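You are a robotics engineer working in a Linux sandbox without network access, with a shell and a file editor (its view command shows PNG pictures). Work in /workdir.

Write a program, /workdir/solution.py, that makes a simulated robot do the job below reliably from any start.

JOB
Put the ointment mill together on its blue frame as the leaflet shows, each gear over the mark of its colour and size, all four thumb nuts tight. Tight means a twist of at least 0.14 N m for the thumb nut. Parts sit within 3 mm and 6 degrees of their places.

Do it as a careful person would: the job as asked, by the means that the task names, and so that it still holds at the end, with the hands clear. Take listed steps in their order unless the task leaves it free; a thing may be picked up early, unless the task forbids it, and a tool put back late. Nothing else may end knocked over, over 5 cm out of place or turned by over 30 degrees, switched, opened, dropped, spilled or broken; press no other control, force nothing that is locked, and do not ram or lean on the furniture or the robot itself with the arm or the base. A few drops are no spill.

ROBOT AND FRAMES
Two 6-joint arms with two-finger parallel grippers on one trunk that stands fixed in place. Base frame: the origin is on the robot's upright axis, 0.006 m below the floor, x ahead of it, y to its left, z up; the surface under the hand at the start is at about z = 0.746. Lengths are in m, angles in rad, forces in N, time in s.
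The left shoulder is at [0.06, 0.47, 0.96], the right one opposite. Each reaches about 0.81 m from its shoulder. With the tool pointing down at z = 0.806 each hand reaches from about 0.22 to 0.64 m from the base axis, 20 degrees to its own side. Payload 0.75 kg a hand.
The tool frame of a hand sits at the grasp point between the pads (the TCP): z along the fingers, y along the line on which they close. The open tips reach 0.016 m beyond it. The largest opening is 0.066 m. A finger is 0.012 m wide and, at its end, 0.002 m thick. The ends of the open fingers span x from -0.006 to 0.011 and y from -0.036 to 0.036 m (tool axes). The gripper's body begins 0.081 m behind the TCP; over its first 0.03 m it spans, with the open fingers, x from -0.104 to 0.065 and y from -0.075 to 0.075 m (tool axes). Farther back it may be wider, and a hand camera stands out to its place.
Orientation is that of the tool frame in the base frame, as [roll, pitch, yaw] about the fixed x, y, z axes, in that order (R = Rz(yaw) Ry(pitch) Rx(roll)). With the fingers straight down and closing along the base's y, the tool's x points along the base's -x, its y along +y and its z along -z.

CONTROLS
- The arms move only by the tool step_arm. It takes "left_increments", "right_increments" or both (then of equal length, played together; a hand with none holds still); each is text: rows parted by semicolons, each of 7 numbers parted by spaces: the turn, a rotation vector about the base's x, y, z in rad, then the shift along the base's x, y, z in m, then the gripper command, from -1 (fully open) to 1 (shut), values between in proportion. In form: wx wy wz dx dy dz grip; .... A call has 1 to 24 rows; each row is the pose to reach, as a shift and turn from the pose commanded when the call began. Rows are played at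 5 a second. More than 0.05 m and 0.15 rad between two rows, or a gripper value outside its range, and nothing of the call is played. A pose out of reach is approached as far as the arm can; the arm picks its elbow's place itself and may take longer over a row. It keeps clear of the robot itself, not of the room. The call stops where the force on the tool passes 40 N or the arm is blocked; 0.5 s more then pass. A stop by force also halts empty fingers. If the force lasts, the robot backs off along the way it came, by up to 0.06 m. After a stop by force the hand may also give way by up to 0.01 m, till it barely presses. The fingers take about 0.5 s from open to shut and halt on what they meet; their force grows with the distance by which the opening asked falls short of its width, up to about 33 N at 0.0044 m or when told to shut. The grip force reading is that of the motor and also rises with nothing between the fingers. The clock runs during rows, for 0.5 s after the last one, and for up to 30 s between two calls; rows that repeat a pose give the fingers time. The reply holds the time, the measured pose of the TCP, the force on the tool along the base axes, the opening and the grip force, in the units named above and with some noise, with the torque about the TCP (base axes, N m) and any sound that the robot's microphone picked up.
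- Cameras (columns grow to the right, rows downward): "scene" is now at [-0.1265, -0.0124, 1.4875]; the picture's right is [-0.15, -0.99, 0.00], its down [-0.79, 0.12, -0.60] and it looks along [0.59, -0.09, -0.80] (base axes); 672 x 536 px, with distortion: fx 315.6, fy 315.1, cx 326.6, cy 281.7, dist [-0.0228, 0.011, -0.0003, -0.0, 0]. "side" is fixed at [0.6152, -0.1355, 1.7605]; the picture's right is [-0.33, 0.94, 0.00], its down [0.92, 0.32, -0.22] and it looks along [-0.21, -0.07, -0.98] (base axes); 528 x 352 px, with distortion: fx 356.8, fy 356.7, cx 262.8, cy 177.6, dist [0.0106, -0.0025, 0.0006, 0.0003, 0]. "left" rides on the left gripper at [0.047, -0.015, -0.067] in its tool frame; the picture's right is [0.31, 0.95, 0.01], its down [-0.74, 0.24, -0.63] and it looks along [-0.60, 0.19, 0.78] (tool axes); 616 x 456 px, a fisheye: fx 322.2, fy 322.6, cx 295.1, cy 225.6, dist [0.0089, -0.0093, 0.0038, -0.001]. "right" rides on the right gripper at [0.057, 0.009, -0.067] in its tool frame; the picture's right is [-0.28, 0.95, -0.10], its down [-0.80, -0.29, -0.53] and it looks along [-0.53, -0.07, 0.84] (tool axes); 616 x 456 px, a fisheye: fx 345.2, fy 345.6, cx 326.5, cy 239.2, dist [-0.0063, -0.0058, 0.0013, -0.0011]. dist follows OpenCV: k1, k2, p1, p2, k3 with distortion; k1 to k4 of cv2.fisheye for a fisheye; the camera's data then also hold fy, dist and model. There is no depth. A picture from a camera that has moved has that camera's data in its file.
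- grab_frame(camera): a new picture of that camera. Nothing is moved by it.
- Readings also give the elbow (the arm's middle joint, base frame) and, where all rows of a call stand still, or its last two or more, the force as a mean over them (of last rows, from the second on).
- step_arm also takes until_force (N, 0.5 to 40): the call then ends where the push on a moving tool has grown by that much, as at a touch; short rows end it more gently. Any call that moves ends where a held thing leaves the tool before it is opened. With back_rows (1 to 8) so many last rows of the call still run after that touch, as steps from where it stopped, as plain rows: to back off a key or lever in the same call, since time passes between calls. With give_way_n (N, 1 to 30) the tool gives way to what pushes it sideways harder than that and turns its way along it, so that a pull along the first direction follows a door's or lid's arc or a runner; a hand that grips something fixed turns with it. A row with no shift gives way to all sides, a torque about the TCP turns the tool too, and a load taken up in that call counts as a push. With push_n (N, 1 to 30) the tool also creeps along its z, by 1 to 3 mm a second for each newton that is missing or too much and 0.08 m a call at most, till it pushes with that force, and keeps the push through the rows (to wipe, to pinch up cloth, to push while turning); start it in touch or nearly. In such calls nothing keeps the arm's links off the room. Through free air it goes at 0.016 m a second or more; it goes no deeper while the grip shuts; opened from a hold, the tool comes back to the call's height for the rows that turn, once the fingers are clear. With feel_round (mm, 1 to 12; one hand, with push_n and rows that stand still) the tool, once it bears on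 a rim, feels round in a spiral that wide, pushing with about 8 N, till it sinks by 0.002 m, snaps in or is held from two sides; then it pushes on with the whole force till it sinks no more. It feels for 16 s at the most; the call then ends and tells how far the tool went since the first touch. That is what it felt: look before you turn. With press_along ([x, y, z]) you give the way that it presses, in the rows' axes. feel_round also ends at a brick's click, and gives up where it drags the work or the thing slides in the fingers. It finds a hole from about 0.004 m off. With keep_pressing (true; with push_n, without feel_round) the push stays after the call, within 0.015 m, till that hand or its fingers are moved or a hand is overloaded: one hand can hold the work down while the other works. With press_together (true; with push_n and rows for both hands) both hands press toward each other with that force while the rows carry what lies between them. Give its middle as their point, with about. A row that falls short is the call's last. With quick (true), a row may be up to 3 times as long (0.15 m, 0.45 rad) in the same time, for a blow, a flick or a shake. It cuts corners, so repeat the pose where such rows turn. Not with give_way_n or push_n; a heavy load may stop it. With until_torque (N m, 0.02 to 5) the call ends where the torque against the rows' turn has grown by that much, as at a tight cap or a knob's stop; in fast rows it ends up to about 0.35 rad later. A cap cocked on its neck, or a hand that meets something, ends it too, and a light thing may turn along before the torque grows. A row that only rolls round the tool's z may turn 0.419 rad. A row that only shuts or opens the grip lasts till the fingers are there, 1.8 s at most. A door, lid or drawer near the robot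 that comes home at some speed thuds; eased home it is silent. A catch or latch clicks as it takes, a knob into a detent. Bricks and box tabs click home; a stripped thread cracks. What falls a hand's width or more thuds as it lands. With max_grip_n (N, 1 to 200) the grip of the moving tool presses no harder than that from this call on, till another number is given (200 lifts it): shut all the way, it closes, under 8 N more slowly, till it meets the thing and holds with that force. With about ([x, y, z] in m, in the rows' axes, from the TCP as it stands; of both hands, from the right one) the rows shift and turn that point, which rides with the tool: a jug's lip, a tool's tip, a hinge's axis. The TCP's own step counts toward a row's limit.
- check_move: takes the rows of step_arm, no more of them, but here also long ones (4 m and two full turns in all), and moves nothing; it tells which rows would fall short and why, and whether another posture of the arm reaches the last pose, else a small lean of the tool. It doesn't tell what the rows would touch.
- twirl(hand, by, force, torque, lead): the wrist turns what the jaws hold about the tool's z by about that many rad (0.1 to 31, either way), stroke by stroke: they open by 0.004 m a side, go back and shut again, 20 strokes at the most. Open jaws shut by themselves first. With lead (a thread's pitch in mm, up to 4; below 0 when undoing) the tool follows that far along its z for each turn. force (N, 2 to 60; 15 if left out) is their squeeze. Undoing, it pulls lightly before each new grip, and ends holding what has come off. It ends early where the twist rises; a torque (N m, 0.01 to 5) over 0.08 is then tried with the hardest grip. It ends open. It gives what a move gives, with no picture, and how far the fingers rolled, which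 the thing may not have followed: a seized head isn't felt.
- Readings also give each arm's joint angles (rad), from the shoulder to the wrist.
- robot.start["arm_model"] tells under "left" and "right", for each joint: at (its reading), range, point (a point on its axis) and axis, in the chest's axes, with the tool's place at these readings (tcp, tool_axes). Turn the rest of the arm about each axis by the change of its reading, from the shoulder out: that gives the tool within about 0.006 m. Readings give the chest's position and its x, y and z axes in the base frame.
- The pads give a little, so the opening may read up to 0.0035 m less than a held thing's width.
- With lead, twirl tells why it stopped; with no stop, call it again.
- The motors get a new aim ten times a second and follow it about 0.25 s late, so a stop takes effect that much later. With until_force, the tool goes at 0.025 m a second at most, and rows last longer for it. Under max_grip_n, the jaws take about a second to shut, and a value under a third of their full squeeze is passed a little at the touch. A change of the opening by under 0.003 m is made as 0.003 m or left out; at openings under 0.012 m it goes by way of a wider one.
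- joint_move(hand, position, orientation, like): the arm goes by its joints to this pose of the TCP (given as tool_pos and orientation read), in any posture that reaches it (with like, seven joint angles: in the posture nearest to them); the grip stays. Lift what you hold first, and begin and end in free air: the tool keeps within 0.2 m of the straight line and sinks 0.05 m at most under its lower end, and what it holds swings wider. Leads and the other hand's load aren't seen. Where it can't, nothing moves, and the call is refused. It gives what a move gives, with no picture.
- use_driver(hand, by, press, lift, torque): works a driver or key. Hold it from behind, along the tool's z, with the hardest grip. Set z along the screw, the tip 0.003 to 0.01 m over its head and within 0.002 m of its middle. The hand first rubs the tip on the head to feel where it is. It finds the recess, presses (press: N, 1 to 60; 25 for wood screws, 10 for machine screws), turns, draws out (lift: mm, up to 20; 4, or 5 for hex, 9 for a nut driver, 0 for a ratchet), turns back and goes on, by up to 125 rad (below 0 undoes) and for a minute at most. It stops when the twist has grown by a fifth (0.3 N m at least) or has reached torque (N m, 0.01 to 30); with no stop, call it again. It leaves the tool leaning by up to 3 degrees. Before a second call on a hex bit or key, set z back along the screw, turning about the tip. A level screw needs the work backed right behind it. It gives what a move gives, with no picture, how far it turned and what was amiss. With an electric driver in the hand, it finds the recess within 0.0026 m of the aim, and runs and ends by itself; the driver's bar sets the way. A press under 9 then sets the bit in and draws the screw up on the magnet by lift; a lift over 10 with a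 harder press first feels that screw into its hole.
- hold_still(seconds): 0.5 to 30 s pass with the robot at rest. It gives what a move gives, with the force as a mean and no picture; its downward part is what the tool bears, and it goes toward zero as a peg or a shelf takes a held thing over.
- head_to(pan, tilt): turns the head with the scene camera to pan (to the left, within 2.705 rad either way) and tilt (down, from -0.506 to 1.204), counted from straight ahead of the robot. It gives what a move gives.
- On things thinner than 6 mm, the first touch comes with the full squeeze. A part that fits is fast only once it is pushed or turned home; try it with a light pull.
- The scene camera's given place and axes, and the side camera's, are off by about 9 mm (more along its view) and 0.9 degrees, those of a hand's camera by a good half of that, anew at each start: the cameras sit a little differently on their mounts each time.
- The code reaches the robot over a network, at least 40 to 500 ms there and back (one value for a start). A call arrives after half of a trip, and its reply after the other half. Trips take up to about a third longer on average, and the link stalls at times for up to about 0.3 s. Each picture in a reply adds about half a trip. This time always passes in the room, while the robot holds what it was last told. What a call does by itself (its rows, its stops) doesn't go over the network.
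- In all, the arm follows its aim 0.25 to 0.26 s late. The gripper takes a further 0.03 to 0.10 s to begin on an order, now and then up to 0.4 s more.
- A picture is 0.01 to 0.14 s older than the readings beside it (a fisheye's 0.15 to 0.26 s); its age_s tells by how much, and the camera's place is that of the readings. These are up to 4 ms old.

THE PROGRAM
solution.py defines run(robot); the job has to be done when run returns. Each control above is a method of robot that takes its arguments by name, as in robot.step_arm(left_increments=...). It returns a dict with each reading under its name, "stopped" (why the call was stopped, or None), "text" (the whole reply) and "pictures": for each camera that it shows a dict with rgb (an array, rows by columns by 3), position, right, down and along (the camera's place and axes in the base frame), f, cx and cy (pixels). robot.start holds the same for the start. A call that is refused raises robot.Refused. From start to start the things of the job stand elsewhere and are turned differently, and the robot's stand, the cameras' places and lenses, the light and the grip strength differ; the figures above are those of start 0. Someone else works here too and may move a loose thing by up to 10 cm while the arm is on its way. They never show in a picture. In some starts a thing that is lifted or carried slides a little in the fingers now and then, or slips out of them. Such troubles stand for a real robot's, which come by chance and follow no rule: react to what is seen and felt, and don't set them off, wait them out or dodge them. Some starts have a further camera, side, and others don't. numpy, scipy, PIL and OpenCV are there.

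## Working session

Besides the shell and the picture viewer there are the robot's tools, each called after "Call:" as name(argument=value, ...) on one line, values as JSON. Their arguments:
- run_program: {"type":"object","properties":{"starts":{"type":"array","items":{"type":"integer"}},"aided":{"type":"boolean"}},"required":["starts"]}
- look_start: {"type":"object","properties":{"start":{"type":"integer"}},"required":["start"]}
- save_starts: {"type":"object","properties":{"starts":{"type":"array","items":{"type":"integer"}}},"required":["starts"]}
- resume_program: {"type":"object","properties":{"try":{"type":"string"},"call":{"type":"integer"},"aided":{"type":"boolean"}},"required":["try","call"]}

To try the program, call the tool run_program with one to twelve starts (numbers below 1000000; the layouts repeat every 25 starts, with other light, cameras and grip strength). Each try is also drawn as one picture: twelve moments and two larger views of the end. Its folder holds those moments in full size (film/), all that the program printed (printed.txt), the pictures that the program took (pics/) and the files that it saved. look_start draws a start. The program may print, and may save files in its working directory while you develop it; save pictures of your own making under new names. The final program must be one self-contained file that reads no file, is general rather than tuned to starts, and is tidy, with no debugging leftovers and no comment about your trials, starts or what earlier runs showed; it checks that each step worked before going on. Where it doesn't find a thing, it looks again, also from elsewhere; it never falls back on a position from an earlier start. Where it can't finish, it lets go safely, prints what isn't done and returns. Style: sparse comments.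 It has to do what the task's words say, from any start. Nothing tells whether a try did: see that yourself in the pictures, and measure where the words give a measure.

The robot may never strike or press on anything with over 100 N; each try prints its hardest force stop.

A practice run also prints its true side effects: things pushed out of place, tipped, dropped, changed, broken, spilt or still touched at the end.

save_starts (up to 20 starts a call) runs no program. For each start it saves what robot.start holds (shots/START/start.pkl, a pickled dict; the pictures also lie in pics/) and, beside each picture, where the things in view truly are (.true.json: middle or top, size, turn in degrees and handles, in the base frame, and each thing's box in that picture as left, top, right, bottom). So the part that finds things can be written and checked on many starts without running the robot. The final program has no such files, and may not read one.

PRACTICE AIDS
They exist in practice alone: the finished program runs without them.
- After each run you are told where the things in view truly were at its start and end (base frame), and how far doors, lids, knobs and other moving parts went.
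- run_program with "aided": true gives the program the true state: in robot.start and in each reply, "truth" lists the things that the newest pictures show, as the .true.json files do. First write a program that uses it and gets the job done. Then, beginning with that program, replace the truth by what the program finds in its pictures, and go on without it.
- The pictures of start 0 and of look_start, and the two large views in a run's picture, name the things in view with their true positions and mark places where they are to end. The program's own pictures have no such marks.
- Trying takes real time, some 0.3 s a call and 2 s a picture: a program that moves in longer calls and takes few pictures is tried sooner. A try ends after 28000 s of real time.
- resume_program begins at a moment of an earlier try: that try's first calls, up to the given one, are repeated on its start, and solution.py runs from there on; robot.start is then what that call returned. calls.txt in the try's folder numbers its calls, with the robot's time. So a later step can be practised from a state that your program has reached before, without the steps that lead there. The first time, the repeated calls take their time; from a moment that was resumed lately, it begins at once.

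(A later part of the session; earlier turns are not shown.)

View /workdir/tmp/m.png

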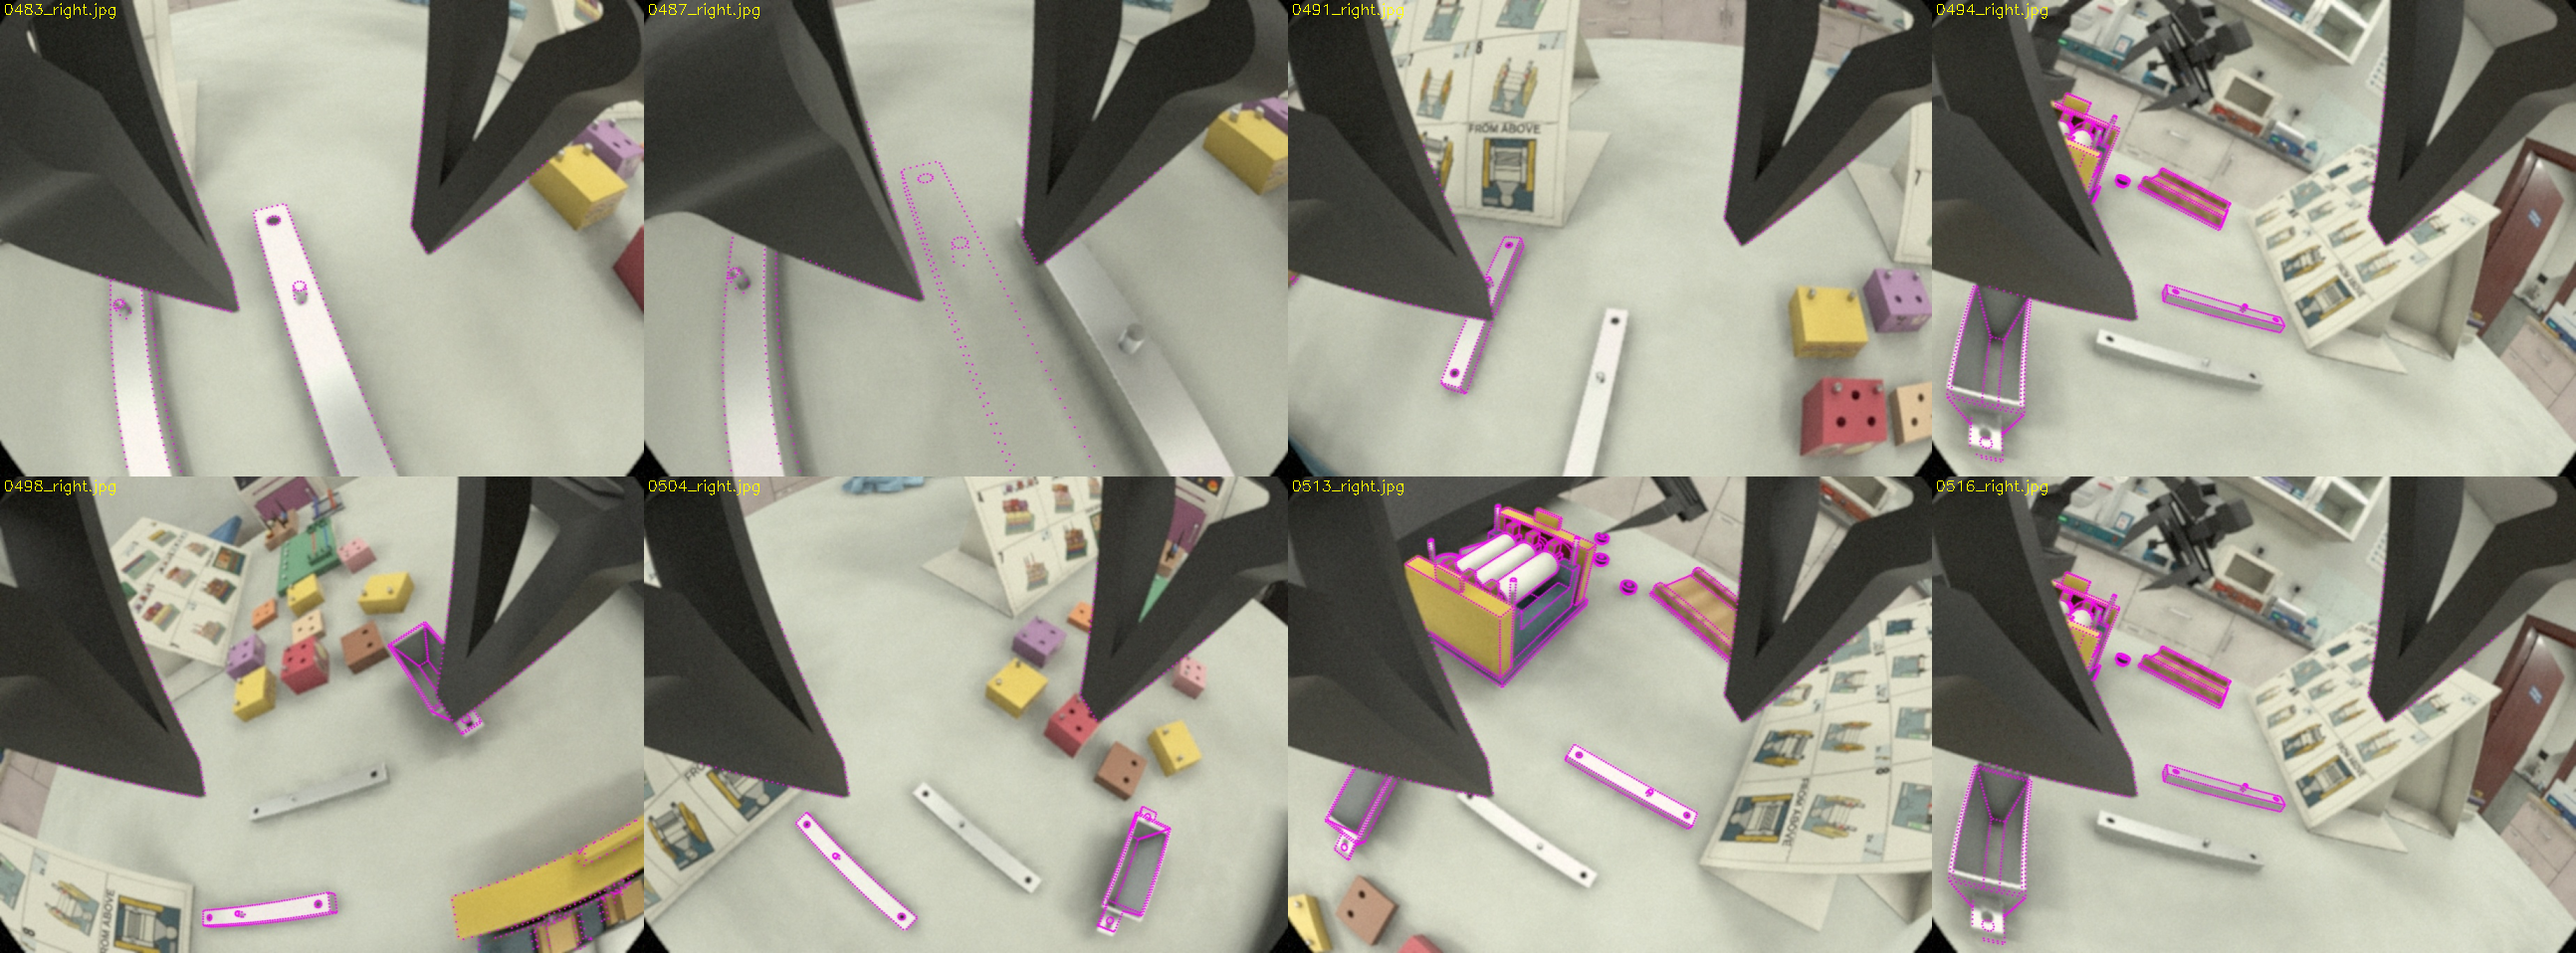

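```bash
cd /workdir && cat src/h_world.py
```

```text
# ---------------------------------------------------------------- the things on the table

WORKSPACE = ((0.2, 0.76), (-0.66, 0.46))
KIT = (GUARD, DRIVE, FEED, OUTLET, CHUTE, NUT, HOPPER, POT, BAR)
# Plain shapes have to agree better with the pictures, since much else is a little like them.
PROOF = {BAR: 0.66, NUT: 0.64, POT: 0.6, GUARD: 0.56}
FLIP = pose(R=rot(EZ * np.pi))
LATTICE = np.array(list(itertools.product(np.linspace(-1, 1, 5), repeat=3)))


class Part(Body):
    def __init__(self, kind, world, T):
        super().__init__(kind.name, kind.shape, world.table, inv(world.table.T) @ T, world.scale)
        self.kind, self.seat, self.tight, self.carry, self.origin = kind, None, False, None, None

    @property
    def toppled(self):
        return tilt_of(self.T) > 14 * DEG

    @property
    def holds(self):
        return self.kind.grasps + self.kind.rescues if self.toppled else self.kind.grasps

    def twins(self):
        """Its pose, and those that it may be mistaken for."""
        if self.kind in ROLLERS and self.toppled:
            rolled = [self.T @ pose(R=rot(EX * roll * DEG)) for roll in range(30, 360, 30)]
            return [self.T] + [T for T in rolled if tilt_of(T) < 135 * DEG]
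        if self.kind is NUT and not self.toppled:
            return [self.T, turned(self.T, self.T[:3, 0] * np.pi, self.solid().middle)]
        return [self.T, self.T @ FLIP][:1 + (self.shape.folds == 2 > self.kind.turns)]


class Lost(Trouble):
    """A part is not where it was thought to be."""

    def __init__(self, part):
        super().__init__(f"the {part.name} is not where it was", part)


class World:
    """Where the table, the frame and the parts are believed to be."""

    def __init__(self):
        self.belief = Belief()
        self.table, self.scale = Node(None, pose((0.45, 0, 0.74))), Numbers([0.96])
        self.belief.start(self.table.offset, [0, 0, 8 * MM, 0, 0, 0])
        self.belief.start(self.scale, [0.03])
        self.frame, self.cradle, self.cradle_home, self.slots, self.parts = None, None, None, [], []
        self.rear, self.sides, self.overview = WORKSPACE[0][1], WORKSPACE[1], None
        self.table_colour, self.first_seen, self.last_seen = None, [], {}

    @property
    def size(self):
        return self.scale.value[0]

    @property
    def height(self):
        return self.table.T[2, 3]

    @property
    def bodies(self):
        return [body for body in (self.frame, self.cradle) if body] + self.parts

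    def solids(self, *left_out):
        return [body.solid() for body in self.bodies if body not in left_out]

    @property
    def mill(self):
        return [self.frame] + [part for part in self.parts if part.seat]

    @property
    def cradled(self):
        return [part for part in self.parts if part.parent is self.cradle]

    def loose(self, *kinds):
        return [part for part in self.parts if part.kind in kinds and not part.seat]

    def seat_pose(self, seat, frame=None):
        return (self.frame.T if frame is None else frame) @ flat_pose(*np.array(seat[:3]) * MM * self.size, seat[3] * DEG)

    def occupant(self, seat):
        return next((part for part in self.parts if part.seat == seat), None)

    def place(self, part, seat, T):
        """Of the poses in which a part fits its seat, the one most like T."""
        seated, arc = self.seat_pose(seat), 2 * np.pi / part.kind.turns
        turn = np.round(wrap(yaw_of(T) - yaw_of(seated)) / arc) * arc
        return Node(self.frame, inv(self.frame.T) @ seated @ flat_pose(0, 0, -THREAD * self.size * part.tight, turn))

    def rest(self, kind, attitude, lift=0.0):
        """The pose of a part that lies on the table in this attitude, about the base's axis."""
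        corners = kind.shape.corners @ attitude.T * self.size
        middle = (corners.min(0) + corners.max(0)) / 2
        return pose((-middle[0], -middle[1], self.height + lift - corners[:, 2].min()), attitude)

    def bearer(self, T):
        """What a loose part at this pose moves with."""
        slotted = tilt_of(T) < 10 * DEG and any(norm(gap(T, slot.T)[:3]) < 6 * MM for slot in self.slots)
        return self.cradle if slotted else self.table

    def stands(self, part):
        """Whether the part is taken to stand squarely on the table."""
        return part.parent is self.table and tilt_of(part.T) < 0.1 * DEG and part.T[2, 3] < self.height + 5 * MM

    def doubt(self, part, shift, turn, afresh=True):
        """Lets a part be off by about this much, in the ways in which it can move."""
        rise, tilt = (0.2 * MM, 0) if self.stands(part) else (np.clip(2 * MM, shift / 2, shift), turn)
        if afresh:
            self.belief.drop(part.offset)
        self.belief.loosen(part.offset, np.kron(np.eye(2), part.T[:3, :3].T) * [shift, shift, rise, tilt, tilt, turn])

    def judge(self, part, views):
        """Fits the part to the views and tells how well it agrees with them, from 0 to about 1."""
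        share, amount = fit(self.belief, [(view, part) for view in views], self.bodies)
        score = share * amount / (amount + 6)
        if part.parent is not self.table:
            return score
        score *= min(1.0, paint_share(views, part, self.bodies) / (0.55 if part.toppled else 0.65))
        # The chute's tray has nearly the colour of the table.
        score *= 1.15 if part.kind is CHUTE else 1
        return score - (0 if self.stands(part) else np.clip(25 * (abs(self.hover(part)) - 1.5 * MM), 0, 0.12))

    def hover(self, part):
        """How far the part would float clear of everything, or, below zero, sink into something."""
        solid = part.solid()
        return min(solid.bottom - self.height, clearance([solid], self.solids(part), 0.01))

    def track(self, part, views, least=0.5, poses=None, lead=0.0):
        """Refines a part from the best of some poses; changes nothing where the pictures don't bear it out."""
        before, best, after = self.belief.snapshot(), least, None
        for T in poses or [part.T]:
            part.hang(part.parent, T)
            score = self.judge(part, views)
            if score > best + (lead if after else 0):
                best, after = score, self.belief.snapshot()
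            self.belief.restore(before)
        self.belief.restore(after or before)
        return best if after else 0.0

    def best_views(self, part, views, count=4):
        solid = part.solid()
        worth = [view.refresh().edges(solid, self.solids(part) + [b.solid() for b in view.blockers])[2].sum()
                 / norm(view.eye - solid.middle) for view in views]
        return [views[i] for i in np.argsort(worth)[::-1][:count]]

    def trial(self, kind, T, views, shift, turn):
        """The score and the pose of a part that is fitted from T on; the belief stays as it is."""
        part, before = Part(kind, self, T), self.belief.snapshot()
        self.doubt(part, shift, turn)
        result = self.track(part, self.best_views(part, views), 0.3, part.twins()), part.T
        self.belief.restore(before)
        return result

    def peaks(self, kind, rest, views, region):
        return scan(views, Part(kind, self, rest), rest, region, [self.frame] + self.parts)

    def upright_trials(self, kind, views, region, count):
        rest, trials = pose(EZ * (self.height + CRADLE_HEIGHT * self.size * (kind in ROLLERS))), []
        for _, T in self.peaks(kind, rest, views, region)[:10 + 6 * count]:
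            if len(trials) < 3 + 2 * count or sum(score > 0.62 for score, _ in trials) < count:
                trials.append(self.trial(kind, T, views, 5 * MM, 3 * DEG))
        return trials

    def fallen_trials(self, kind, views, region):
        """Trials in every attitude, on the table or on top of something."""
        rests = [self.rest(kind, attitude, lift) for attitude in kind.attitudes for lift in (0, 0.012, 0.024)]
        rests += [self.rest(kind, attitude) for attitude in kind.leanings]
        peaks = [peak for rest in rests for peak in self.peaks(kind, rest, views, region)[:4]]
        trials = best_first(peaks)[:24]
        for keep, shift, turn in ((8, 6 * MM, 8 * DEG), (5, 3 * MM, 6 * DEG), (5, 2 * MM, 3 * DEG)):
            trials = distinct([self.trial(kind, T, views, shift, turn) for _, T in trials], 2 * MM, 0.03)[:keep]
        return [(score - 0.04, T) for score, T in trials]

    def find(self, kind, views, region=WORKSPACE, count=1, fallen=False):
        """Looks for parts of one kind and adds those that it finds."""
        trials, found = self.upright_trials(kind, views, region, count), []
        for score, T in best_first(trials + (self.fallen_trials(kind, views, region) if fallen else [])):
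            part = Part(kind, self, T)
            part.hang(self.bearer(T), shifted(T, EZ * max(0, self.height - part.solid().bottom)))
            inside = part.solid().world(part.shape.inside)
            if (score > PROOF.get(kind, 0.52) and len(found) < count
                    and all(solid.distance(inside, MM) > 0 for solid in self.solids(self.cradle))):
                self.parts.append(part)
                found.append(part)
        return found

    def let_fall(self, part):
        """A part that has left the hand is first looked for in the free seat below it, if there is one."""
        part.hang(self.table, part.T)
        for seat in (seat for kind, seat in STEPS if kind is part.kind and not self.occupant(seat)):
            place = self.place(part, seat, part.T).T
            if norm(gap(place, part.T)[:2]) < 0.025:
                part.hang(self.frame, place)

    def forget(self, part):
        self.parts.remove(part)
        self.last_seen[part.kind] = part.T[:2, 3]
        self.belief.drop(part.offset)

    def review(self, views, around):
        """Follows the loose parts near a place, which may have been knocked, and forgets those that are gone."""
        for part in self.loose(*KIT):
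            if norm(part.T[:2, 3] - around) < 0.13:
                self.doubt(part, 4 * MM, 3 * DEG)
                if not self.track(part, views, 0.36):
                    self.forget(part)

    def bound(self, overview):
        """Notes the stretch of table that the kit takes up, and the cradle under the rollers."""
        middles = np.array([body.solid().middle for body in self.bodies])
        ends = [body.solid().world(body.shape.corners)[:, 0].max() for body in [self.frame] + self.loose(*ROLLERS)]
        self.rear = max(*ends, middles[:, 0].max() + 0.03) + 0.01
        self.sides, self.overview = (middles[:, 1].min(), middles[:, 1].max() + 0.03), overview
        rollers = self.loose(*ROLLERS)
        x, y = np.mean([roller.T[:2, 3] for roller in rollers], 0)
        self.cradle_home = flat_pose(x, y, self.height, yaw_of(rollers[0].T))
        self.cradle = Body("cradle", CRADLE, self.table, inv(self.table.T) @ self.cradle_home, self.scale)
        for roller in rollers:
            roller.hang(self.cradle, roller.T)
            self.slots.append(Node(self.cradle, roller.offset.value))
        self.first_seen = self.solids(*self.loose(GUARD)) + [Solid(STAND, np.eye(4))]
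        between = itertools.product(np.linspace(0.25, 0.5, 20), np.linspace(*self.sides, 40), [self.height])
        self.table_colour = np.median(overview.refresh().colours(np.array(list(between))), 0)

    def is_bare(self, solid):
        """Whether the first look around showed nothing but the kit and the table top under the solid and beside it."""
        outline = solid.world(solid.shape.middle + (solid.shape.half + 0.022) * LATTICE)
        points, view = np.c_[outline[:, :2], np.full(len(outline), self.height)], self.overview.refresh()
        others = points[np.ptp(np.log(view.colours(points) / self.table_colour), axis=1) > 0.09]
        for known in self.first_seen:
            others = others[~known.hides(view.eye, others, 6 * MM)] if len(others) else others
        return len(others) < 0.07 * len(points)
```

```bash
cd /workdir && cat src/f_fit.py; grep -n "BAR\b" -A12 src/c_models.py | head -80
```

```text
# ---------------------------------------------------------------- fitting bodies to pictures

class Sighting:
    """The edges of one body in one view, and how they move with the unknowns."""

    def __init__(self, belief, root, view, body, others):
        solid = body.solid()
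        hiding = [other.solid() for other in others + view.blockers if other is not body]
        points, self.normals, self.weights = view.refresh().edges(solid, hiding)
        self.view, self.pixels = view, view.project(points)
        self.slopes = view.slopes(points, solid.T[:3, 3])
        self.across = (self.slopes * self.normals[..., None]).sum(1)
        motion = belief.matrix(body.twists()) - belief.matrix(view.camera.twists())
        self.motion = np.vstack([motion, belief.matrix([(body.scale, np.eye(1) / solid.scale)])]) @ root
        middle = points.mean(0) if len(points) else solid.middle
        blur = 0.1 * MM + 0.0005 * norm(middle - view.eye)
        floor = np.zeros((7, 7))
        floor[:6, :6] = twist_matrix(pose(middle)) * np.repeat([blur, blur / body.shape.reach], 3)
        floor[:, 6] = np.r_[solid.T[:3, 3] - middle, 0, 0, 0, 1] * blur / body.shape.reach
        self.floor = floor @ floor.T


def align(sightings, rng):
    """Searches the range that the belief allows for the step that lays the edges on those of the pictures."""
    picks = [rng.permutation(len(s.pixels))[:220] for s in sightings]
    moves = [(s.slopes[p] @ s.motion) for s, p in zip(sightings, picks)]
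    stacked = np.concatenate(moves)
    _, sizes, axes = np.linalg.svd(stacked.reshape(-1, stacked.shape[2]), full_matrices=False)
    sizes = sizes / np.sqrt(len(stacked))
    axes, sizes = axes[sizes > 0.7], sizes[sizes > 0.7]
    if not len(sizes) or sizes[0] < 1.5:
        return np.zeros(stacked.shape[2])
    moves = [m @ axes.T for m in moves]

    def merit(steps, width):
        total = 0
        for s, p, m in zip(sightings, picks, moves):
            cells = s.view.cell(s.pixels[p] + np.einsum("pak,nk->npa", m, steps, optimize=True))
            distances = np.float32(s.view.distances[(bin_of(s.normals[p]), *cells)])
            total = total + 1 / (1 + (distances / width) ** 2) @ s.weights[p]
        return total / len(stacked) - 0.004 * (steps ** 2).sum(1)

    steps = np.vstack([np.zeros(len(sizes)), 1.3 * rng.normal(size=(2500, len(sizes)))])
    for width in np.geomspace(max(2.0, sizes[0] / 4), 1.2, 7):
        best = steps[np.argsort(-merit(steps, width))[:40]]
        scatter = rng.normal(size=(800, len(sizes))) * np.minimum(0.6 * width / sizes, 0.6)
        steps = np.vstack([best, np.tile(best, (20, 1)) + scatter])
    return best[0] @ axes


def match(sightings, moved, span, widths):
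    """Least squares on the nearest edges; gives the step, its information and the share of edges that agree."""
    found = [s.view.steps(s.pixels, s.normals, span) for s in sightings]
    own = [np.zeros(7) for _ in sightings]
    for width in np.repeat(widths, 2):
        information, pull, terms, shares = np.eye(len(moved)), -moved, [], []
        for s, (offsets, strengths), twist in zip(sightings, found, own):
            fits = strengths * np.exp(-0.5 * ((offsets - (s.across @ twist)[:, None]) / width) ** 2)
            weights = s.weights * fits.max(1)
            weighted = s.across.T * weights * 0.3 / width ** 2
            h, c = weighted @ s.across, weighted @ offsets[np.arange(len(fits)), fits.argmax(1)]
            soften = np.linalg.inv(np.eye(7) + h @ s.floor)
            terms.append((soften @ h, soften @ c))
            information = information + s.motion.T @ terms[-1][0] @ s.motion
            pull = pull + s.motion.T @ terms[-1][1]
            shares.append(weights.sum())
        step = np.linalg.solve(information, pull)
        own = [s.motion @ step + s.floor @ (c - h @ s.motion @ step) for s, (h, c) in zip(sightings, terms)]
    return step, information, sum(shares) / sum(s.weights.sum() for s in sightings)


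def fit(belief, pairs, others=(), search=True):
    """Updates the belief from (view, body) pairs; gives the share of edges that agree and how many there are."""
    root, moved = belief.root(), np.zeros(len(belief.owners))
    for span, widths in [(0, None)] * search + [(7, (3, 2, 1.4)), (4, (1.4, 1.0))]:
        sightings = [Sighting(belief, root, view, body, list(others)) for view, body in pairs]
        sightings = [s for s in sightings if s.weights.sum() > 8]
        if not sightings:
            return 0.0, 0.0
        if widths is None:
            step = align(sightings, np.random.default_rng(0))
        else:
            step, information, share = match(sightings, moved, span, widths)
        belief.nudge(root @ step)
        moved = moved + step
    cov = root @ np.linalg.solve(information, root.T)
    belief.cov = (cov + cov.T) / 2
    return share, sum(s.weights.sum() for s in sightings)


def paint_share(views, body, others):
    """How well the colours agree, for the paint that agrees least."""
    solid, hits, counts = body.solid(), np.zeros(len(PAINTS)), np.zeros(len(PAINTS))
    for view in views:
        points, paints = body.shape.surface(solid.local(view.refresh().eye))
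        points = solid.world(points)
        seen = view.sees(points, [other.solid() for other in others + view.blockers if other is not body])
        np.add.at(hits, paints, seen * view.paints[(paints, *view.cell(view.project(points)))])
        np.add.at(counts, paints, seen)
    return min(((hits + 2) / (counts + 2))[PAINTS.index(paint)] for paint in body.shape.paints
               if paint != "steel" or set(body.shape.paints) == {"steel"})


TILE, CELLS = 0.14, 29
OFFSETS = np.array(list(itertools.product(np.linspace(-1, 1, CELLS), repeat=2)))
KNOTS = np.array(list(itertools.product((-1, 0, 1), (-1, 0, 1), (0,))))
BLEND = np.prod([np.where(k == 0, 1 - u * u, u * (u + k) / 2)
                 for u, k in zip(OFFSETS.T[..., None], KNOTS.T)], 0).astype(np.float32)


def tile_merit(view, evidence, solid):
    """How well the picture bears out the solid at each cell of the tile around it."""
    points, normals, weights = view.edges(solid, framed=False)
    every = slice(None, None, len(points) // 70 + 1)
    spots, paints = solid.shape.surface(solid.local(view.eye))
    points = np.vstack([points[every], solid.world(spots[::2])])
    layers = np.r_[bin_of(normals[every]), BINS + paints[::2]]
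    weights = np.r_[weights[every] / weights[every].sum(), np.full(len(spots[::2]), 0.35 / len(spots[::2]))]
    knots = view.project(points + KNOTS[:, None] * TILE / 2).astype(np.float32) + np.float32(0.5)
    columns, rows = (np.clip(BLEND @ knots[..., i], 0, int(view.size[i]) - 1).astype(np.int32) for i in (0, 1))
    return np.float32(evidence.take((layers * view.size[1] + rows) * view.size[0] + columns)) @ np.float32(weights)


def best_first(scored):
    return sorted(scored, key=lambda entry: -entry[0])


def distinct(scored, apart, lever=0.0):
    """The best of the scored poses that lie so far apart; a turn counts as the way of a point at `lever`."""
    kept = []
    for score, T in best_first(scored)[:80]:
        if all(norm(gap(T, known) * np.repeat([1, lever], 3)) > apart for _, known in kept):
            kept.append((score, T))
    return kept


def scan(views, body, rest, region, others):
    """The merits and poses, turned from `rest` about the upright, at which the body shows best on the table."""
    others = [other.solid() for other in others if other is not body]
    hiding = [others + [b.solid() for b in view.refresh().blockers] for view in views]
    arc = 2 * np.pi / (body.shape.folds if abs(rest[2, 2]) > 0.99 else 1)
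    count = int(arc * norm(apply(rest, body.shape.corners)[:, :2]).max() / (7 * MM)) + 1
    wanted = [PAINTS.index(paint) for paint in set(body.shape.paints)]
    evidence, peaks = {}, []
    for x, y in itertools.product(*(np.arange(low + TILE / 2, high + TILE / 2 - MM, TILE) for low, high in region)):
        height = apply(rest, body.shape.middle)[2]
        probes = np.c_[OFFSETS[::4] * (TILE / 2 + 0.7 * body.shape.reach) + (x, y), np.full(len(OFFSETS[::4]), height)]
        seen = [view.sees(probes, solids) for view, solids in zip(views, hiding)]
        worth = [s.mean() ** 2 / max(0.3, norm(view.eye - (x, y, height))) for view, s in zip(views, seen)]
        chosen = [i for i in np.argsort(worth)[::-1][:3] if seen[i].mean() > 0.15]
        shown = [views[i].paints[(slice(None), *views[i].cell(views[i].project(probes[seen[i]])))] for i in chosen]
        if not chosen or np.hstack(shown)[wanted].any(1).mean() < 0.6:
            continue
        for i in chosen:
            if i not in evidence:
                evidence[i] = views[i].evidence(hiding[i], np.clip(0.7 / (views[i].eye[2] - height), 1.2, 4))
        yaws = np.arange(count) * arc / count
        merits = np.array([np.mean([tile_merit(views[i], evidence[i], body.solid(flat_pose(x, y, 0, yaw) @ rest))
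                                    for i in chosen], 0) for yaw in yaws])
        best = merits.max(0).reshape(CELLS, CELLS)
        for cell in np.flatnonzero(best == cv2.dilate(best, np.ones((5, 5), np.uint8))):
            T = flat_pose(*(OFFSETS[cell] * TILE / 2 + (x, y)), 0, yaws[merits[:, cell].argmax()]) @ rest
            peaks.append((best.flat[cell], T))
    return distinct(peaks, 0.018)


232:BAR = Kind("clamp bar", bar_shape(), line_grasps([(0, y, 2.5) for y in (0, -20, 20)], EX, 18, 12, (0, 1, 1)), 1, 22,
233-           (0, 0, 38))
234-NUT = Kind("thumb nut", nut_shape(), round_grasps(3, 26, 14, TIP * EZ), 18, 3.2, (0, 0, 19))
235-HOPPER = Kind("hopper", hopper_shape(), line_grasps([(0, 0, 27)], EY, 46, 18, [0]), 2, 9, (0, 0, 32))
236-POT.topples([(90, 0), (180, 0)], *diameters(16, 6, 50, 16))
237-NUT.topples([(45, 0), (90, 0), (180, 0)], *diameters(10.4, 1.5, 26, 14), all_round(EZ * 8.1, EZ, 3, 16.2, 14, 1))
238:BAR.topples([(45, 0), (45, 180), (90, 0), (90, 180), (175, -90)], all_round((0, 0, 6), EZ, 0, 11.9, 10))
239-GUARD.topples([(90, 0), (90, 180)], all_round((6, 0, 112), EY, 2, 43.4, 12),
240-              leans=itertools.product((12, 28, 50, 74), (0, 180)))
241-HOPPER.topples([(70, -90), (70, 90), (180, 90)],
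242-               *(all_round((47.8 * side, 0, 35), unit((7, 0, -side)), 4, 2.1, 12) for side in (-1, 1)),
243-               *(all_round((61 * side, 0, 19.9), EZ, 5, 3.3, 12, 1) for side in (-1, 1)))
244-CHUTE.topples([(63, -90), (80, -30), (80, -150), (83, 90), (155, -90)], all_round((0, 0, 22), EX, 5, 43.8, 14),
245-              all_round((0, 0, 20), EY, 5, 17.6, 14), all_round((0, 11, 57.4), unit((0, -20.3, 44)), 3, 3, 10, 1))
246-ROLLERS = (DRIVE, FEED, OUTLET)
247-CRADLE, CRADLE_HEIGHT = cradle_shape(), 36 * MM
248-THREAD, PITCH, TIGHT = 6.2 * MM, 1.0 * MM, 0.205
249-
250-# The leaflet's steps: a part, and where it is set on the frame (x, y, z in mm, turn in degrees).
--
254:         (BAR, (-62, 31, 112, 0)), (BAR, (62, 31, 112, 0)),
255-         *[(NUT, (x, y, 130.8, 0)) for y in (100, -38) for x in (62, -62)],
256-         (HOPPER, (0, 49.5, 105.7, 0))]
257-
258-
```

```bash
cd /workdir && awk '$1>=595 && $1<=680' runs/031_start238/log.txt | grep -E "find|search|pick|TROUB" | cut -c1-200 | head -30; cat dev/env.py; ls runs/031_start238/st | awk -F_ '$1>=490 && $1<=660' | head -40
```

```text
 595  1143  search_table clamp bar
 605  1167   =find clamp bar
 605  1167   slow find 28.31
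 623  1234   =find clamp bar
 623  1234   slow find 39.99
 633  1284   =find clamp bar [ 541.3 -296.8  743. ]@-90
 633  1284   slow find 28.64
 633  1284  pick clamp bar <right c1.7 lean8 drop0>
 676  1373  search_table thumb nut
 676  1373  pick thumb nut <right c0.5 lean20 drop0>
import os; os.environ['OMP_NUM_THREADS']=os.environ['OPENBLAS_NUM_THREADS']='1'
exec(open('/workdir/dev/off.py').read()); exec(compile(open('/workdir/dev/wrap.py').read(),'/workdir/dev/wrap.py','exec'))
def ld(pat):
    r=undump(sorted(glob.glob('/workdir/runs/'+pat))[0]); D.job=r[0] if isinstance(r,tuple) else r; return r
if not os.environ.get('V'): D.out=open(os.devnull,'w')
0498_find.pkl
0498_track.pkl
0516_find.pkl
0516_track.pkl
0526_find.pkl
0526_track.pkl
0544_best_carry.pkl
0544_find.pkl
0544_track.pkl
0547_track.pkl
0550_track.pkl
0559_track.pkl
0562_vantage.pkl
0566_follow_mill.pkl
0566_track.pkl
0573_follow_mill.pkl
0573_track.pkl
0589_follow_mill.pkl
0589_track.pkl
0595_follow_mill.pkl
0595_track.pkl
0605_find.pkl
0605_track.pkl
0623_find.pkl
0623_track.pkl
0633_best_carry.pkl
0633_find.pkl
0633_track.pkl
0636_track.pkl
0639_track.pkl
0646_track.pkl
0647_vantage.pkl
0651_follow_mill.pkl
0651_track.pkl
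0655_follow_mill.pkl
0655_track.pkl
```

```bash
cd /workdir && cat src/e_view.py; cat src/b_shape.py; grep -n "def bar_shape" -A10 src/c_models.py; grep -n "def nut_shape" -A10 src/c_models.py
```

```text
# ---------------------------------------------------------------- pictures

BINS = 8
# For each paint, the range of hue, saturation and brightness against the room's white.
COLOURS = (((178, 0.12, 0), (238, 1, 9)), ((36, 0.38, 0.3), (62, 1, 9)), ((-20, 0.35, 0), (20, 1, 9)),
           ((95, 0.25, 0), (160, 1, 9)), ((20, 0.33, 0), (52, 1, 9)), ((-60, 0, 0), (300, 0.22, 0.6)),
           ((-60, 0, 0.6), (300, 0.2, 9)), ((-60, 0, 0), (300, 0.22, 9)))


def camera_pose(picture):
    u, _, vt = np.linalg.svd(np.array([picture["right"], picture["down"], picture["along"]]).T)
    return pose(picture["position"], u @ vt)


def bin_of(normals):
    return np.rint(np.arctan2(normals[..., 1], normals[..., 0]) * BINS / np.pi).astype(int) % BINS


class View:
    """A picture with its lens, its camera and the parts of the robot that block it."""

    def __init__(self, picture, camera, blockers=()):
        self.camera, self.blockers, self.T = camera, list(blockers), camera.T
        self.rgb = np.ascontiguousarray(picture["rgb"], dtype=np.uint8)
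        self.size = np.array(self.rgb.shape[1::-1])
        self.focal = np.array([picture["f"], picture.get("fy", picture["f"])])
        self.centre = np.array([picture["cx"], picture["cy"]])
        self.fisheye = picture.get("model") == "fisheye"
        self.dist = np.r_[picture.get("dist", ()), np.zeros(5)]
        self.image = cv2.GaussianBlur(np.sqrt(self.rgb.astype(np.float32) + 12) * 20, (0, 0), 0.6)
        self.free = np.zeros(self.rgb.shape[:2], np.uint8)
        self.free[3:-3, 3:-3] = 1
        if self.fisheye:
            rows, columns = np.indices(self.free.shape)
            self.free[np.hypot(columns - self.size[0] / 2, rows - self.size[1] / 2) > 0.44 * norm(self.size)] = 0
        self.distances, self.paints = self._edge_distances(), self._paints()

    def _paints(self):
        smooth = cv2.GaussianBlur(self.rgb.astype(np.float32), (0, 0), 1) + 1
        pixels = smooth[::4, ::4].reshape(-1, 3)
        pixels = pixels[pixels.max(1) >= 0.7 * np.percentile(pixels.max(1), 90)]
        paleness = pixels.min(1) / pixels.max(1)
        hsv = cv2.cvtColor(smooth / np.median(pixels[paleness >= min(0.75, np.median(paleness))], 0), cv2.COLOR_RGB2HSV)
        hsv[..., 0] = (hsv[..., 0] + 60) % 360 - 60
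        paints = np.array([cv2.inRange(hsv, np.array(low, float), np.array(high, float)) > 0 for low, high in COLOURS])
        # In the shade, black takes on the tint of what stands beside it.
        paints[PAINTS.index("black")] |= (hsv[..., 1] < 0.55) & (hsv[..., 2] < 0.35)
        return paints

    def _edge_distances(self):
        """For each direction, how many pixels it is to the nearest edge that runs that way."""
        smooth = cv2.GaussianBlur(self.image, (0, 0), 0.6)
        dx, dy = cv2.Sobel(smooth, cv2.CV_32F, 1, 0), cv2.Sobel(smooth, cv2.CV_32F, 0, 1)
        channel = np.hypot(dx, dy).argmax(2)[..., None]
        dx, dy = (np.take_along_axis(d, channel, 2)[..., 0] for d in (dx, dy))
        low = max(14.0, 2.5 * np.percentile(np.hypot(dx, dy), 30))
        edges = cv2.Canny((4 * dx).astype(np.int16), (4 * dy).astype(np.int16), 4 * low, 8 * low, L2gradient=True) > 0
        angle = np.arctan2(dy, dx)
        return np.array([cv2.distanceTransform(np.uint8(~edges | (abs(np.sin(angle - k * np.pi / BINS)) > 0.34)),
                                               cv2.DIST_L2, 3).clip(0, 200) for k in range(BINS)], np.float16)

    def uncovered(self, solids):
        rows, columns = np.mgrid[1:self.size[1]:3, 1:self.size[0]:3]
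        far = self.eye + 2 * self.rays(np.c_[columns.ravel(), rows.ravel()])
        mask = cv2.resize(np.uint8(self.sees(far, solids).reshape(rows.shape)), self.size.tolist())
        return cv2.erode(mask * self.free, np.ones((3, 3), np.uint8))

    def evidence(self, solids, width):
        """For each edge direction and each paint, what a pixel says for it where the solids don't explain it."""
        near = 1 / (1 + (np.float32(self.distances) / np.float32(width)) ** 2)
        edges = [layer - cv2.blur(layer, (int(10 * width) | 1,) * 2) for layer in near]
        return np.float16(np.concatenate([edges, self.paints - np.float32(0.6)]) * self.uncovered(solids))

    def refresh(self):
        self.T = self.camera.T
        return self

    def moved(self, T):
        """The same lens at another pose."""
        view = copy.copy(self)
        view.T = T
        return view

    @property
    def eye(self):
        return self.T[:3, 3]

    def _lens(self, points):
        x, y, z = np.moveaxis(points, -1, 0)
        k = self.dist
        if self.fisheye:
            r = np.maximum(np.hypot(x, y), 1e-9)
            angle = np.arctan2(r, z)
            a2 = np.minimum(angle * angle, 2)
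            gain = angle * (1 + a2 * (k[0] + a2 * (k[1] + a2 * (k[2] + a2 * k[3])))) / r
            return np.stack([x * gain, y * gain], -1)
        x, y = x / np.maximum(z, 1e-3), y / np.maximum(z, 1e-3)
        r2 = np.minimum(x * x + y * y, 3)
        gain = 1 + r2 * (k[0] + r2 * (k[1] + r2 * k[4])) + 2 * k[2] * y + 2 * k[3] * x
        return np.stack([x * gain + k[3] * r2, y * gain + k[2] * r2], -1)

    def project(self, points):
        return self._lens((points - self.eye) @ self.T[:3, :3]) * self.focal + self.centre

    def rays(self, pixels):
        wanted = (np.asarray(pixels, float) - self.centre) / self.focal
        guess = wanted.copy()
        for _ in range(5):
            r = np.maximum(norm(guess), 1e-9)[..., None]
            ray = np.concatenate([guess, r / np.tan(r) if self.fisheye else np.ones_like(r)], -1)
            guess = guess + wanted - self._lens(ray)
        return unit(ray) @ self.T[:3, :3].T

    def cell(self, pixels):
        index = np.clip(np.rint(pixels), 0, self.size - 1).astype(np.intp)
        return index[..., 1], index[..., 0]

    def colours(self, points):
        around = self.project(points) + np.array(list(itertools.product((-1, 0, 1), repeat=2)))[:, None]
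        return self.rgb[self.cell(around)].mean(0) + 1

    def shows(self, pixels):
        return self.free[self.cell(pixels)] > 0

    def sees(self, points, solids):
        keep = self.shows(self.project(points))
        for solid in solids:
            if keep.any():
                keep[keep] = ~solid.hides(self.eye, points[keep] + 2 * MM * unit(self.eye - points[keep]), 0.3 * MM)
        return keep

    def edges(self, solid, others=(), framed=True):
        """The visible edge points of a solid: places, normals in the picture and weights."""
        points, tangents, weights = solid.shape.outline(solid.local(self.eye))
        points, tangents = solid.world(points), tangents @ solid.T[:3, :3].T
        spread = norm(np.cross(unit(points - self.eye), tangents))
        keep = (spread > 0.2) & (self.sees(points, others) if framed else True)
        points, tangents = points[keep], tangents[keep]
        along = unit(self.project(points + 1e-4 * tangents) - self.project(points))
        return points, along[:, ::-1] * [-1, 1], (weights * np.minimum(1, 1.5 * spread))[keep]

    def slopes(self, points, origin):
        """Pixels that each point moves for a shift, a turn about the base's origin and a growth from `origin`."""
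        pixels = self.project(points)
        g = np.stack([self.project(points + 1e-5 * e) - pixels for e in np.eye(3)], 2) / 1e-5
        return np.concatenate([g, np.cross(points[:, None], g), g @ (points - origin)[..., None]], 2)

    def steps(self, pixels, normals, span, count=4):
        """Offsets and strengths (0 to 1) of the clearest changes of colour along each normal."""
        offsets = np.arange(-span - 1.5, span + 1.6, 0.5)
        line = pixels[:, None] + offsets[:, None] * normals[:, None]
        along = (normals[:, ::-1] * [1, -1])[:, None]
        profile = sum(cv2.remap(self.image, (line + d * along).astype(np.float32), None, cv2.INTER_CUBIC,
                                borderMode=cv2.BORDER_REPLICATE) for d in (-1.5, -0.5, 0.5, 1.5)) / 4
        change = norm(profile[:, 2:] - profile[:, :-2]) / np.sqrt(3)
        before, here, after = change[:, :-2], change[:, 1:-1], change[:, 2:]
        nearby = cv2.dilate(change, np.ones((1, 11), np.uint8))[:, 1:-1]
        peak = (here > before) & (here >= after) & (here > 0.35 * nearby) & self.shows(line[:, 2:-2])
        place = offsets[2:-2] + 0.25 * (after - before) / np.maximum(2 * here - before - after, 1e-6)
        strength = np.where(peak, here, 0)
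        best = np.argsort(-strength, 1)[:, :count]
        strength = np.take_along_axis(strength, best, 1)
        return np.where(strength > 0, np.take_along_axis(place, best, 1), 99), strength ** 2 / (strength ** 2 + 12)


# ---------------------------------------------------------------- shapes

PAINTS = ("blue", "yellow", "red", "green", "brass", "black", "white", "steel")


class Shape:
    """A solid made of convex pieces (given in mm), sampled along the edges that a camera can see."""

    def __init__(self, spacing=3.0, creases=0.5):
        self.spacing, self.creases = spacing, creases
        self.pieces, self.planes, self.paints, self.rows, self.wire = [], [], [], [], []

    def _sample(self, centres, tangents, n1=0.0, n2=0.0, radius=0.0, side=0.0, piece=-1, weight=1.0):
        rows = np.zeros((len(centres), 16))
        rows[:, 0:3], rows[:, 3:6], rows[:, 6:9], rows[:, 9:12] = centres, tangents, n1, n2
        rows[:, 12:] = radius, side, piece, weight
        self.rows.append(rows)

    def _between(self, a, b, spacing=None):
        count = max(1, round(norm(b - a) / (spacing or self.spacing)))
        return a + (np.arange(count)[:, None] + 0.5) / count * (b - a)

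    def _spokes(self, axis, radius, count=None):
        count = count or max(12, round(2 * np.pi * radius / self.spacing))
        u = unit(np.cross(axis, np.eye(3)[np.argmin(abs(axis))]))
        angle = np.arange(count)[:, None] * 2 * np.pi / count
        return np.cos(angle) * u + np.sin(angle) * np.cross(axis, u)

    def solid(self, corners, paint):
        hull = ConvexHull(corners)
        self.pieces.append(hull.points[hull.vertices])
        self.planes.append(np.unique(hull.equations.round(5), axis=0))
        self.paints.append(paint)
        edges = [(*hull.points[np.intersect1d(hull.simplices[i], hull.simplices[j])], *hull.equations[[i, j], :3])
                 for i, neighbours in enumerate(hull.neighbors) for j in neighbours[neighbours > i]
                 if hull.equations[i, :3] @ hull.equations[j, :3] < 0.97]
        self.wire += [self.pieces[-1]] + [self._between(a, b, 5.0) for a, b, _, _ in edges]
        return edges

    def block(self, corners, paint, bevel=0.0):
        for a, b, n1, n2 in self.solid(np.array(corners, float), paint):
            if norm(b - a) > 3.1:
                centres = self._between(a, b) - bevel * (n1 + n2) / (1 + n1 @ n2)
                self._sample(centres, unit(b - a), n1, n2, bevel, piece=len(self.pieces) - 1)

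    def box(self, xs, ys, zs, paint, bevel=0.0):
        self.block(list(itertools.product(xs, ys, zs)), paint, bevel)

    def prism(self, xs, outline, paint, bevel=0.0):
        self.block([(x, y, z) for x in xs for y, z in outline], paint, bevel)

    def drum(self, a, b, radius, paint, bevel=0.0, weight=1.0, rims=(True, True)):
        a, b = np.array(a, float), np.array(b, float)
        axis = unit(b - a)
        rim = radius * self._spokes(axis, radius, 16 if radius > 8 else 8)
        self.solid(np.vstack([a + rim, b + rim]), paint)
        piece = len(self.pieces) - 1
        for side in (-1, 1):
            self._sample(self._between(a + bevel * axis, b - bevel * axis), axis, radius=radius, side=side,
                         piece=piece, weight=weight)
        spokes = self._spokes(axis, radius)
        for end, out, wanted in zip((a, b), (-axis, axis), rims):
            if wanted:
                self._sample(end - bevel * out + (radius - bevel) * spokes, np.cross(axis, spokes), spokes, out,
                             bevel, piece=piece, weight=weight)

    def ring(self, centre, axis, radius, weight=1.0):
        spokes = self._spokes(axis, radius)
        self._sample(np.array(centre) + radius * spokes, np.cross(axis, spokes), axis, axis, weight=weight)

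    def patch(self, xs, ys, z):
        corners = np.array([(xs[0], ys[0], z), (xs[1], ys[0], z), (xs[1], ys[1], z), (xs[0], ys[1], z)], float)
        for a, b in zip(corners, np.roll(corners, 1, 0)):
            self._sample(self._between(a, b), unit(b - a), EZ, EZ)

    def finish(self, folds=1):
        """`folds` tells how often the shape looks about the same in a turn about its z."""
        self.folds = folds
        self.first = np.cumsum([0] + [len(p) for p in self.planes[:-1]])
        self.faces = np.vstack(self.planes) * [1, 1, 1, MM]
        self.pieces = [p * MM for p in self.pieces]
        self.corners = np.vstack(self.pieces)
        self.corners = self.corners[ConvexHull(self.corners).vertices]
        self.middle = (self.corners.min(0) + self.corners.max(0)) / 2
        self.half = self.corners.max(0) - self.middle
        self.reach = norm(self.corners - self.middle).max()
        rows = np.vstack(self.rows)
        rows[:, [0, 1, 2, 12]] *= MM
        rows = rows[self._is_crease(rows)]
        self.centre, self.tangent, self.n1, self.n2 = (rows[:, i:i + 3] for i in (0, 3, 6, 9))
        self.radius, self.side, self.piece, self.weight = rows[:, 12:].T
        wire = np.vstack(self.wire) * MM
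        self.wire = wire[self.distance(wire) > -0.2 * MM]
        self.inside = self._inside()
        return self

    def _inside(self):
        """Points inside the pieces, a fair share of them for each paint."""
        rng, points = np.random.default_rng(0), []
        sizes = np.array([np.prod(np.sort(np.ptp(piece, axis=0))[1:]) for piece in self.pieces])
        for paint in sorted(set(self.paints)):
            chance = sizes * (np.array(self.paints) == paint)
            for i in rng.choice(len(sizes), round(6 + 30 * chance.sum() / sizes.sum()), p=chance / chance.sum()):
                points.append(rng.dirichlet(np.full(len(self.pieces[i]), 3 / len(self.pieces[i]))) @ self.pieces[i])
        return np.array(points)

    def _is_crease(self, rows):
        """False for edges that lie inside the solid or in a flat joint between two pieces."""
        n1, n2 = rows[:, 6:9], rows[:, 9:12]
        corner = rows[:, :3] + rows[:, 12:13] * (n1 + n2) / (1 + (n1 * n2).sum(1, keepdims=True))
        across = np.cross(rows[:, 3:6], n1)
        filled = sum((self.distance(corner + 0.1 * MM * (np.cos(a) * n1 + np.sin(a) * across)) < 0).astype(int)
                     for a in (np.arange(24) + 0.5) * np.pi / 12)
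        return (rows[:, 13] != 0) | (rows[:, 14] < 0) | ((filled != 12) & (filled < 23))

    def distance(self, points):
        """About how far points lie outside the solid (below 0 inside)."""
        height = points @ self.faces[:, :3].T + self.faces[:, 3]
        return np.maximum.reduceat(height, self.first, axis=1).min(1)

    def crossings(self, eye, points, grow):
        """For each point and piece, where the line from the eye enters the piece (0 to 1, or infinity)."""
        start = self.faces[:, :3] @ eye + self.faces[:, 3] - grow
        rate = (points - eye) @ self.faces[:, :3].T
        rate[abs(rate) < 1e-12] = 1e-12
        t = -start / rate
        enter = np.maximum.reduceat(np.where(rate < 0, t, 0), self.first, axis=1)
        leave = np.minimum.reduceat(np.where(rate > 0, t, 1), self.first, axis=1)
        return np.where(np.maximum(enter, 0) < np.minimum(leave, 1), enter, np.inf)

    def surface(self, eye):
        """Points of the surface seen from the eye, and the number of each one's paint."""
        enter = self.crossings(eye, self.inside, 0.1 * MM)
        paints = np.array([PAINTS.index(paint) for paint in self.paints])
        return eye + enter.min(1, keepdims=True) * (self.inside - eye), paints[enter.argmin(1)]

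    def outline(self, eye):
        """The edge points seen from the eye: places, tangents and weights."""
        sight = eye - self.centre
        sight -= (sight * self.tangent).sum(1, keepdims=True) * self.tangent
        lean = np.minimum(self.radius / np.maximum(norm(sight), 1e-9), 1)[:, None]
        sight = unit(sight)
        front1, front2 = (sight * self.n1).sum(1), (sight * self.n2).sum(1)
        bisector = unit(self.n1 + self.n2)
        out = np.cross(self.tangent, sight)
        out *= np.where(self.side != 0, self.side, np.sign((out * bisector).sum(1)))[:, None]
        out = out * np.sqrt(1 - lean ** 2) + sight * lean
        contour = (self.side != 0) | (front1 * front2 < 0)
        points = self.centre + self.radius[:, None] * np.where(contour[:, None], out, bisector)
        weight = self.weight * np.where(contour | (self.piece < 0), 1, self.creases)
        seen = np.flatnonzero(((contour & (lean[:, 0] < 0.9)) | (np.minimum(front1, front2) > 0.1)) & (weight > 0))
        hidden = np.isfinite(self.crossings(eye, points[seen] + 0.6 * MM * sight[seen], -0.4 * MM))
        hidden &= self.piece[seen, None] != np.arange(len(self.pieces))
        seen = seen[~hidden.any(1)]
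        return points[seen], self.tangent[seen], weight[seen]


46:def bar_shape():
47-    s = Shape()
48-    s.box((-9, 9), (-80, 80), (0, 11.9), "steel", 0.3)
49-    s.drum((0, 18.5, 11.9), (0, 18.5, 21), 2.6, "steel", 0.8)
50-    for y in (-69, 69):
51-        s.ring((0, y, 11.9), EZ, 3.2, 1.5)
52-    return s.finish(2)
53-
54-
55-def guard_shape():
56-    s = Shape(4.0)
94:def nut_shape():
95-    s = Shape(2.0)
96-    s.drum((0, 0, 5), (0, 0, 16.2), 13, "black", 2.2)
97-    s.drum((0, 0, 0), (0, 0, 5), 7.4, "black", rims=(True, False))
98-    s.ring((0, 0, 16.2), EZ, 2.9)
99-    s.ring((0, 0, 0), -EZ, 2.9)
100-    return s.finish(99)
101-
102-
103-# ---------------------------------------------------------------- the hand (mm, tool axes)
104-
```

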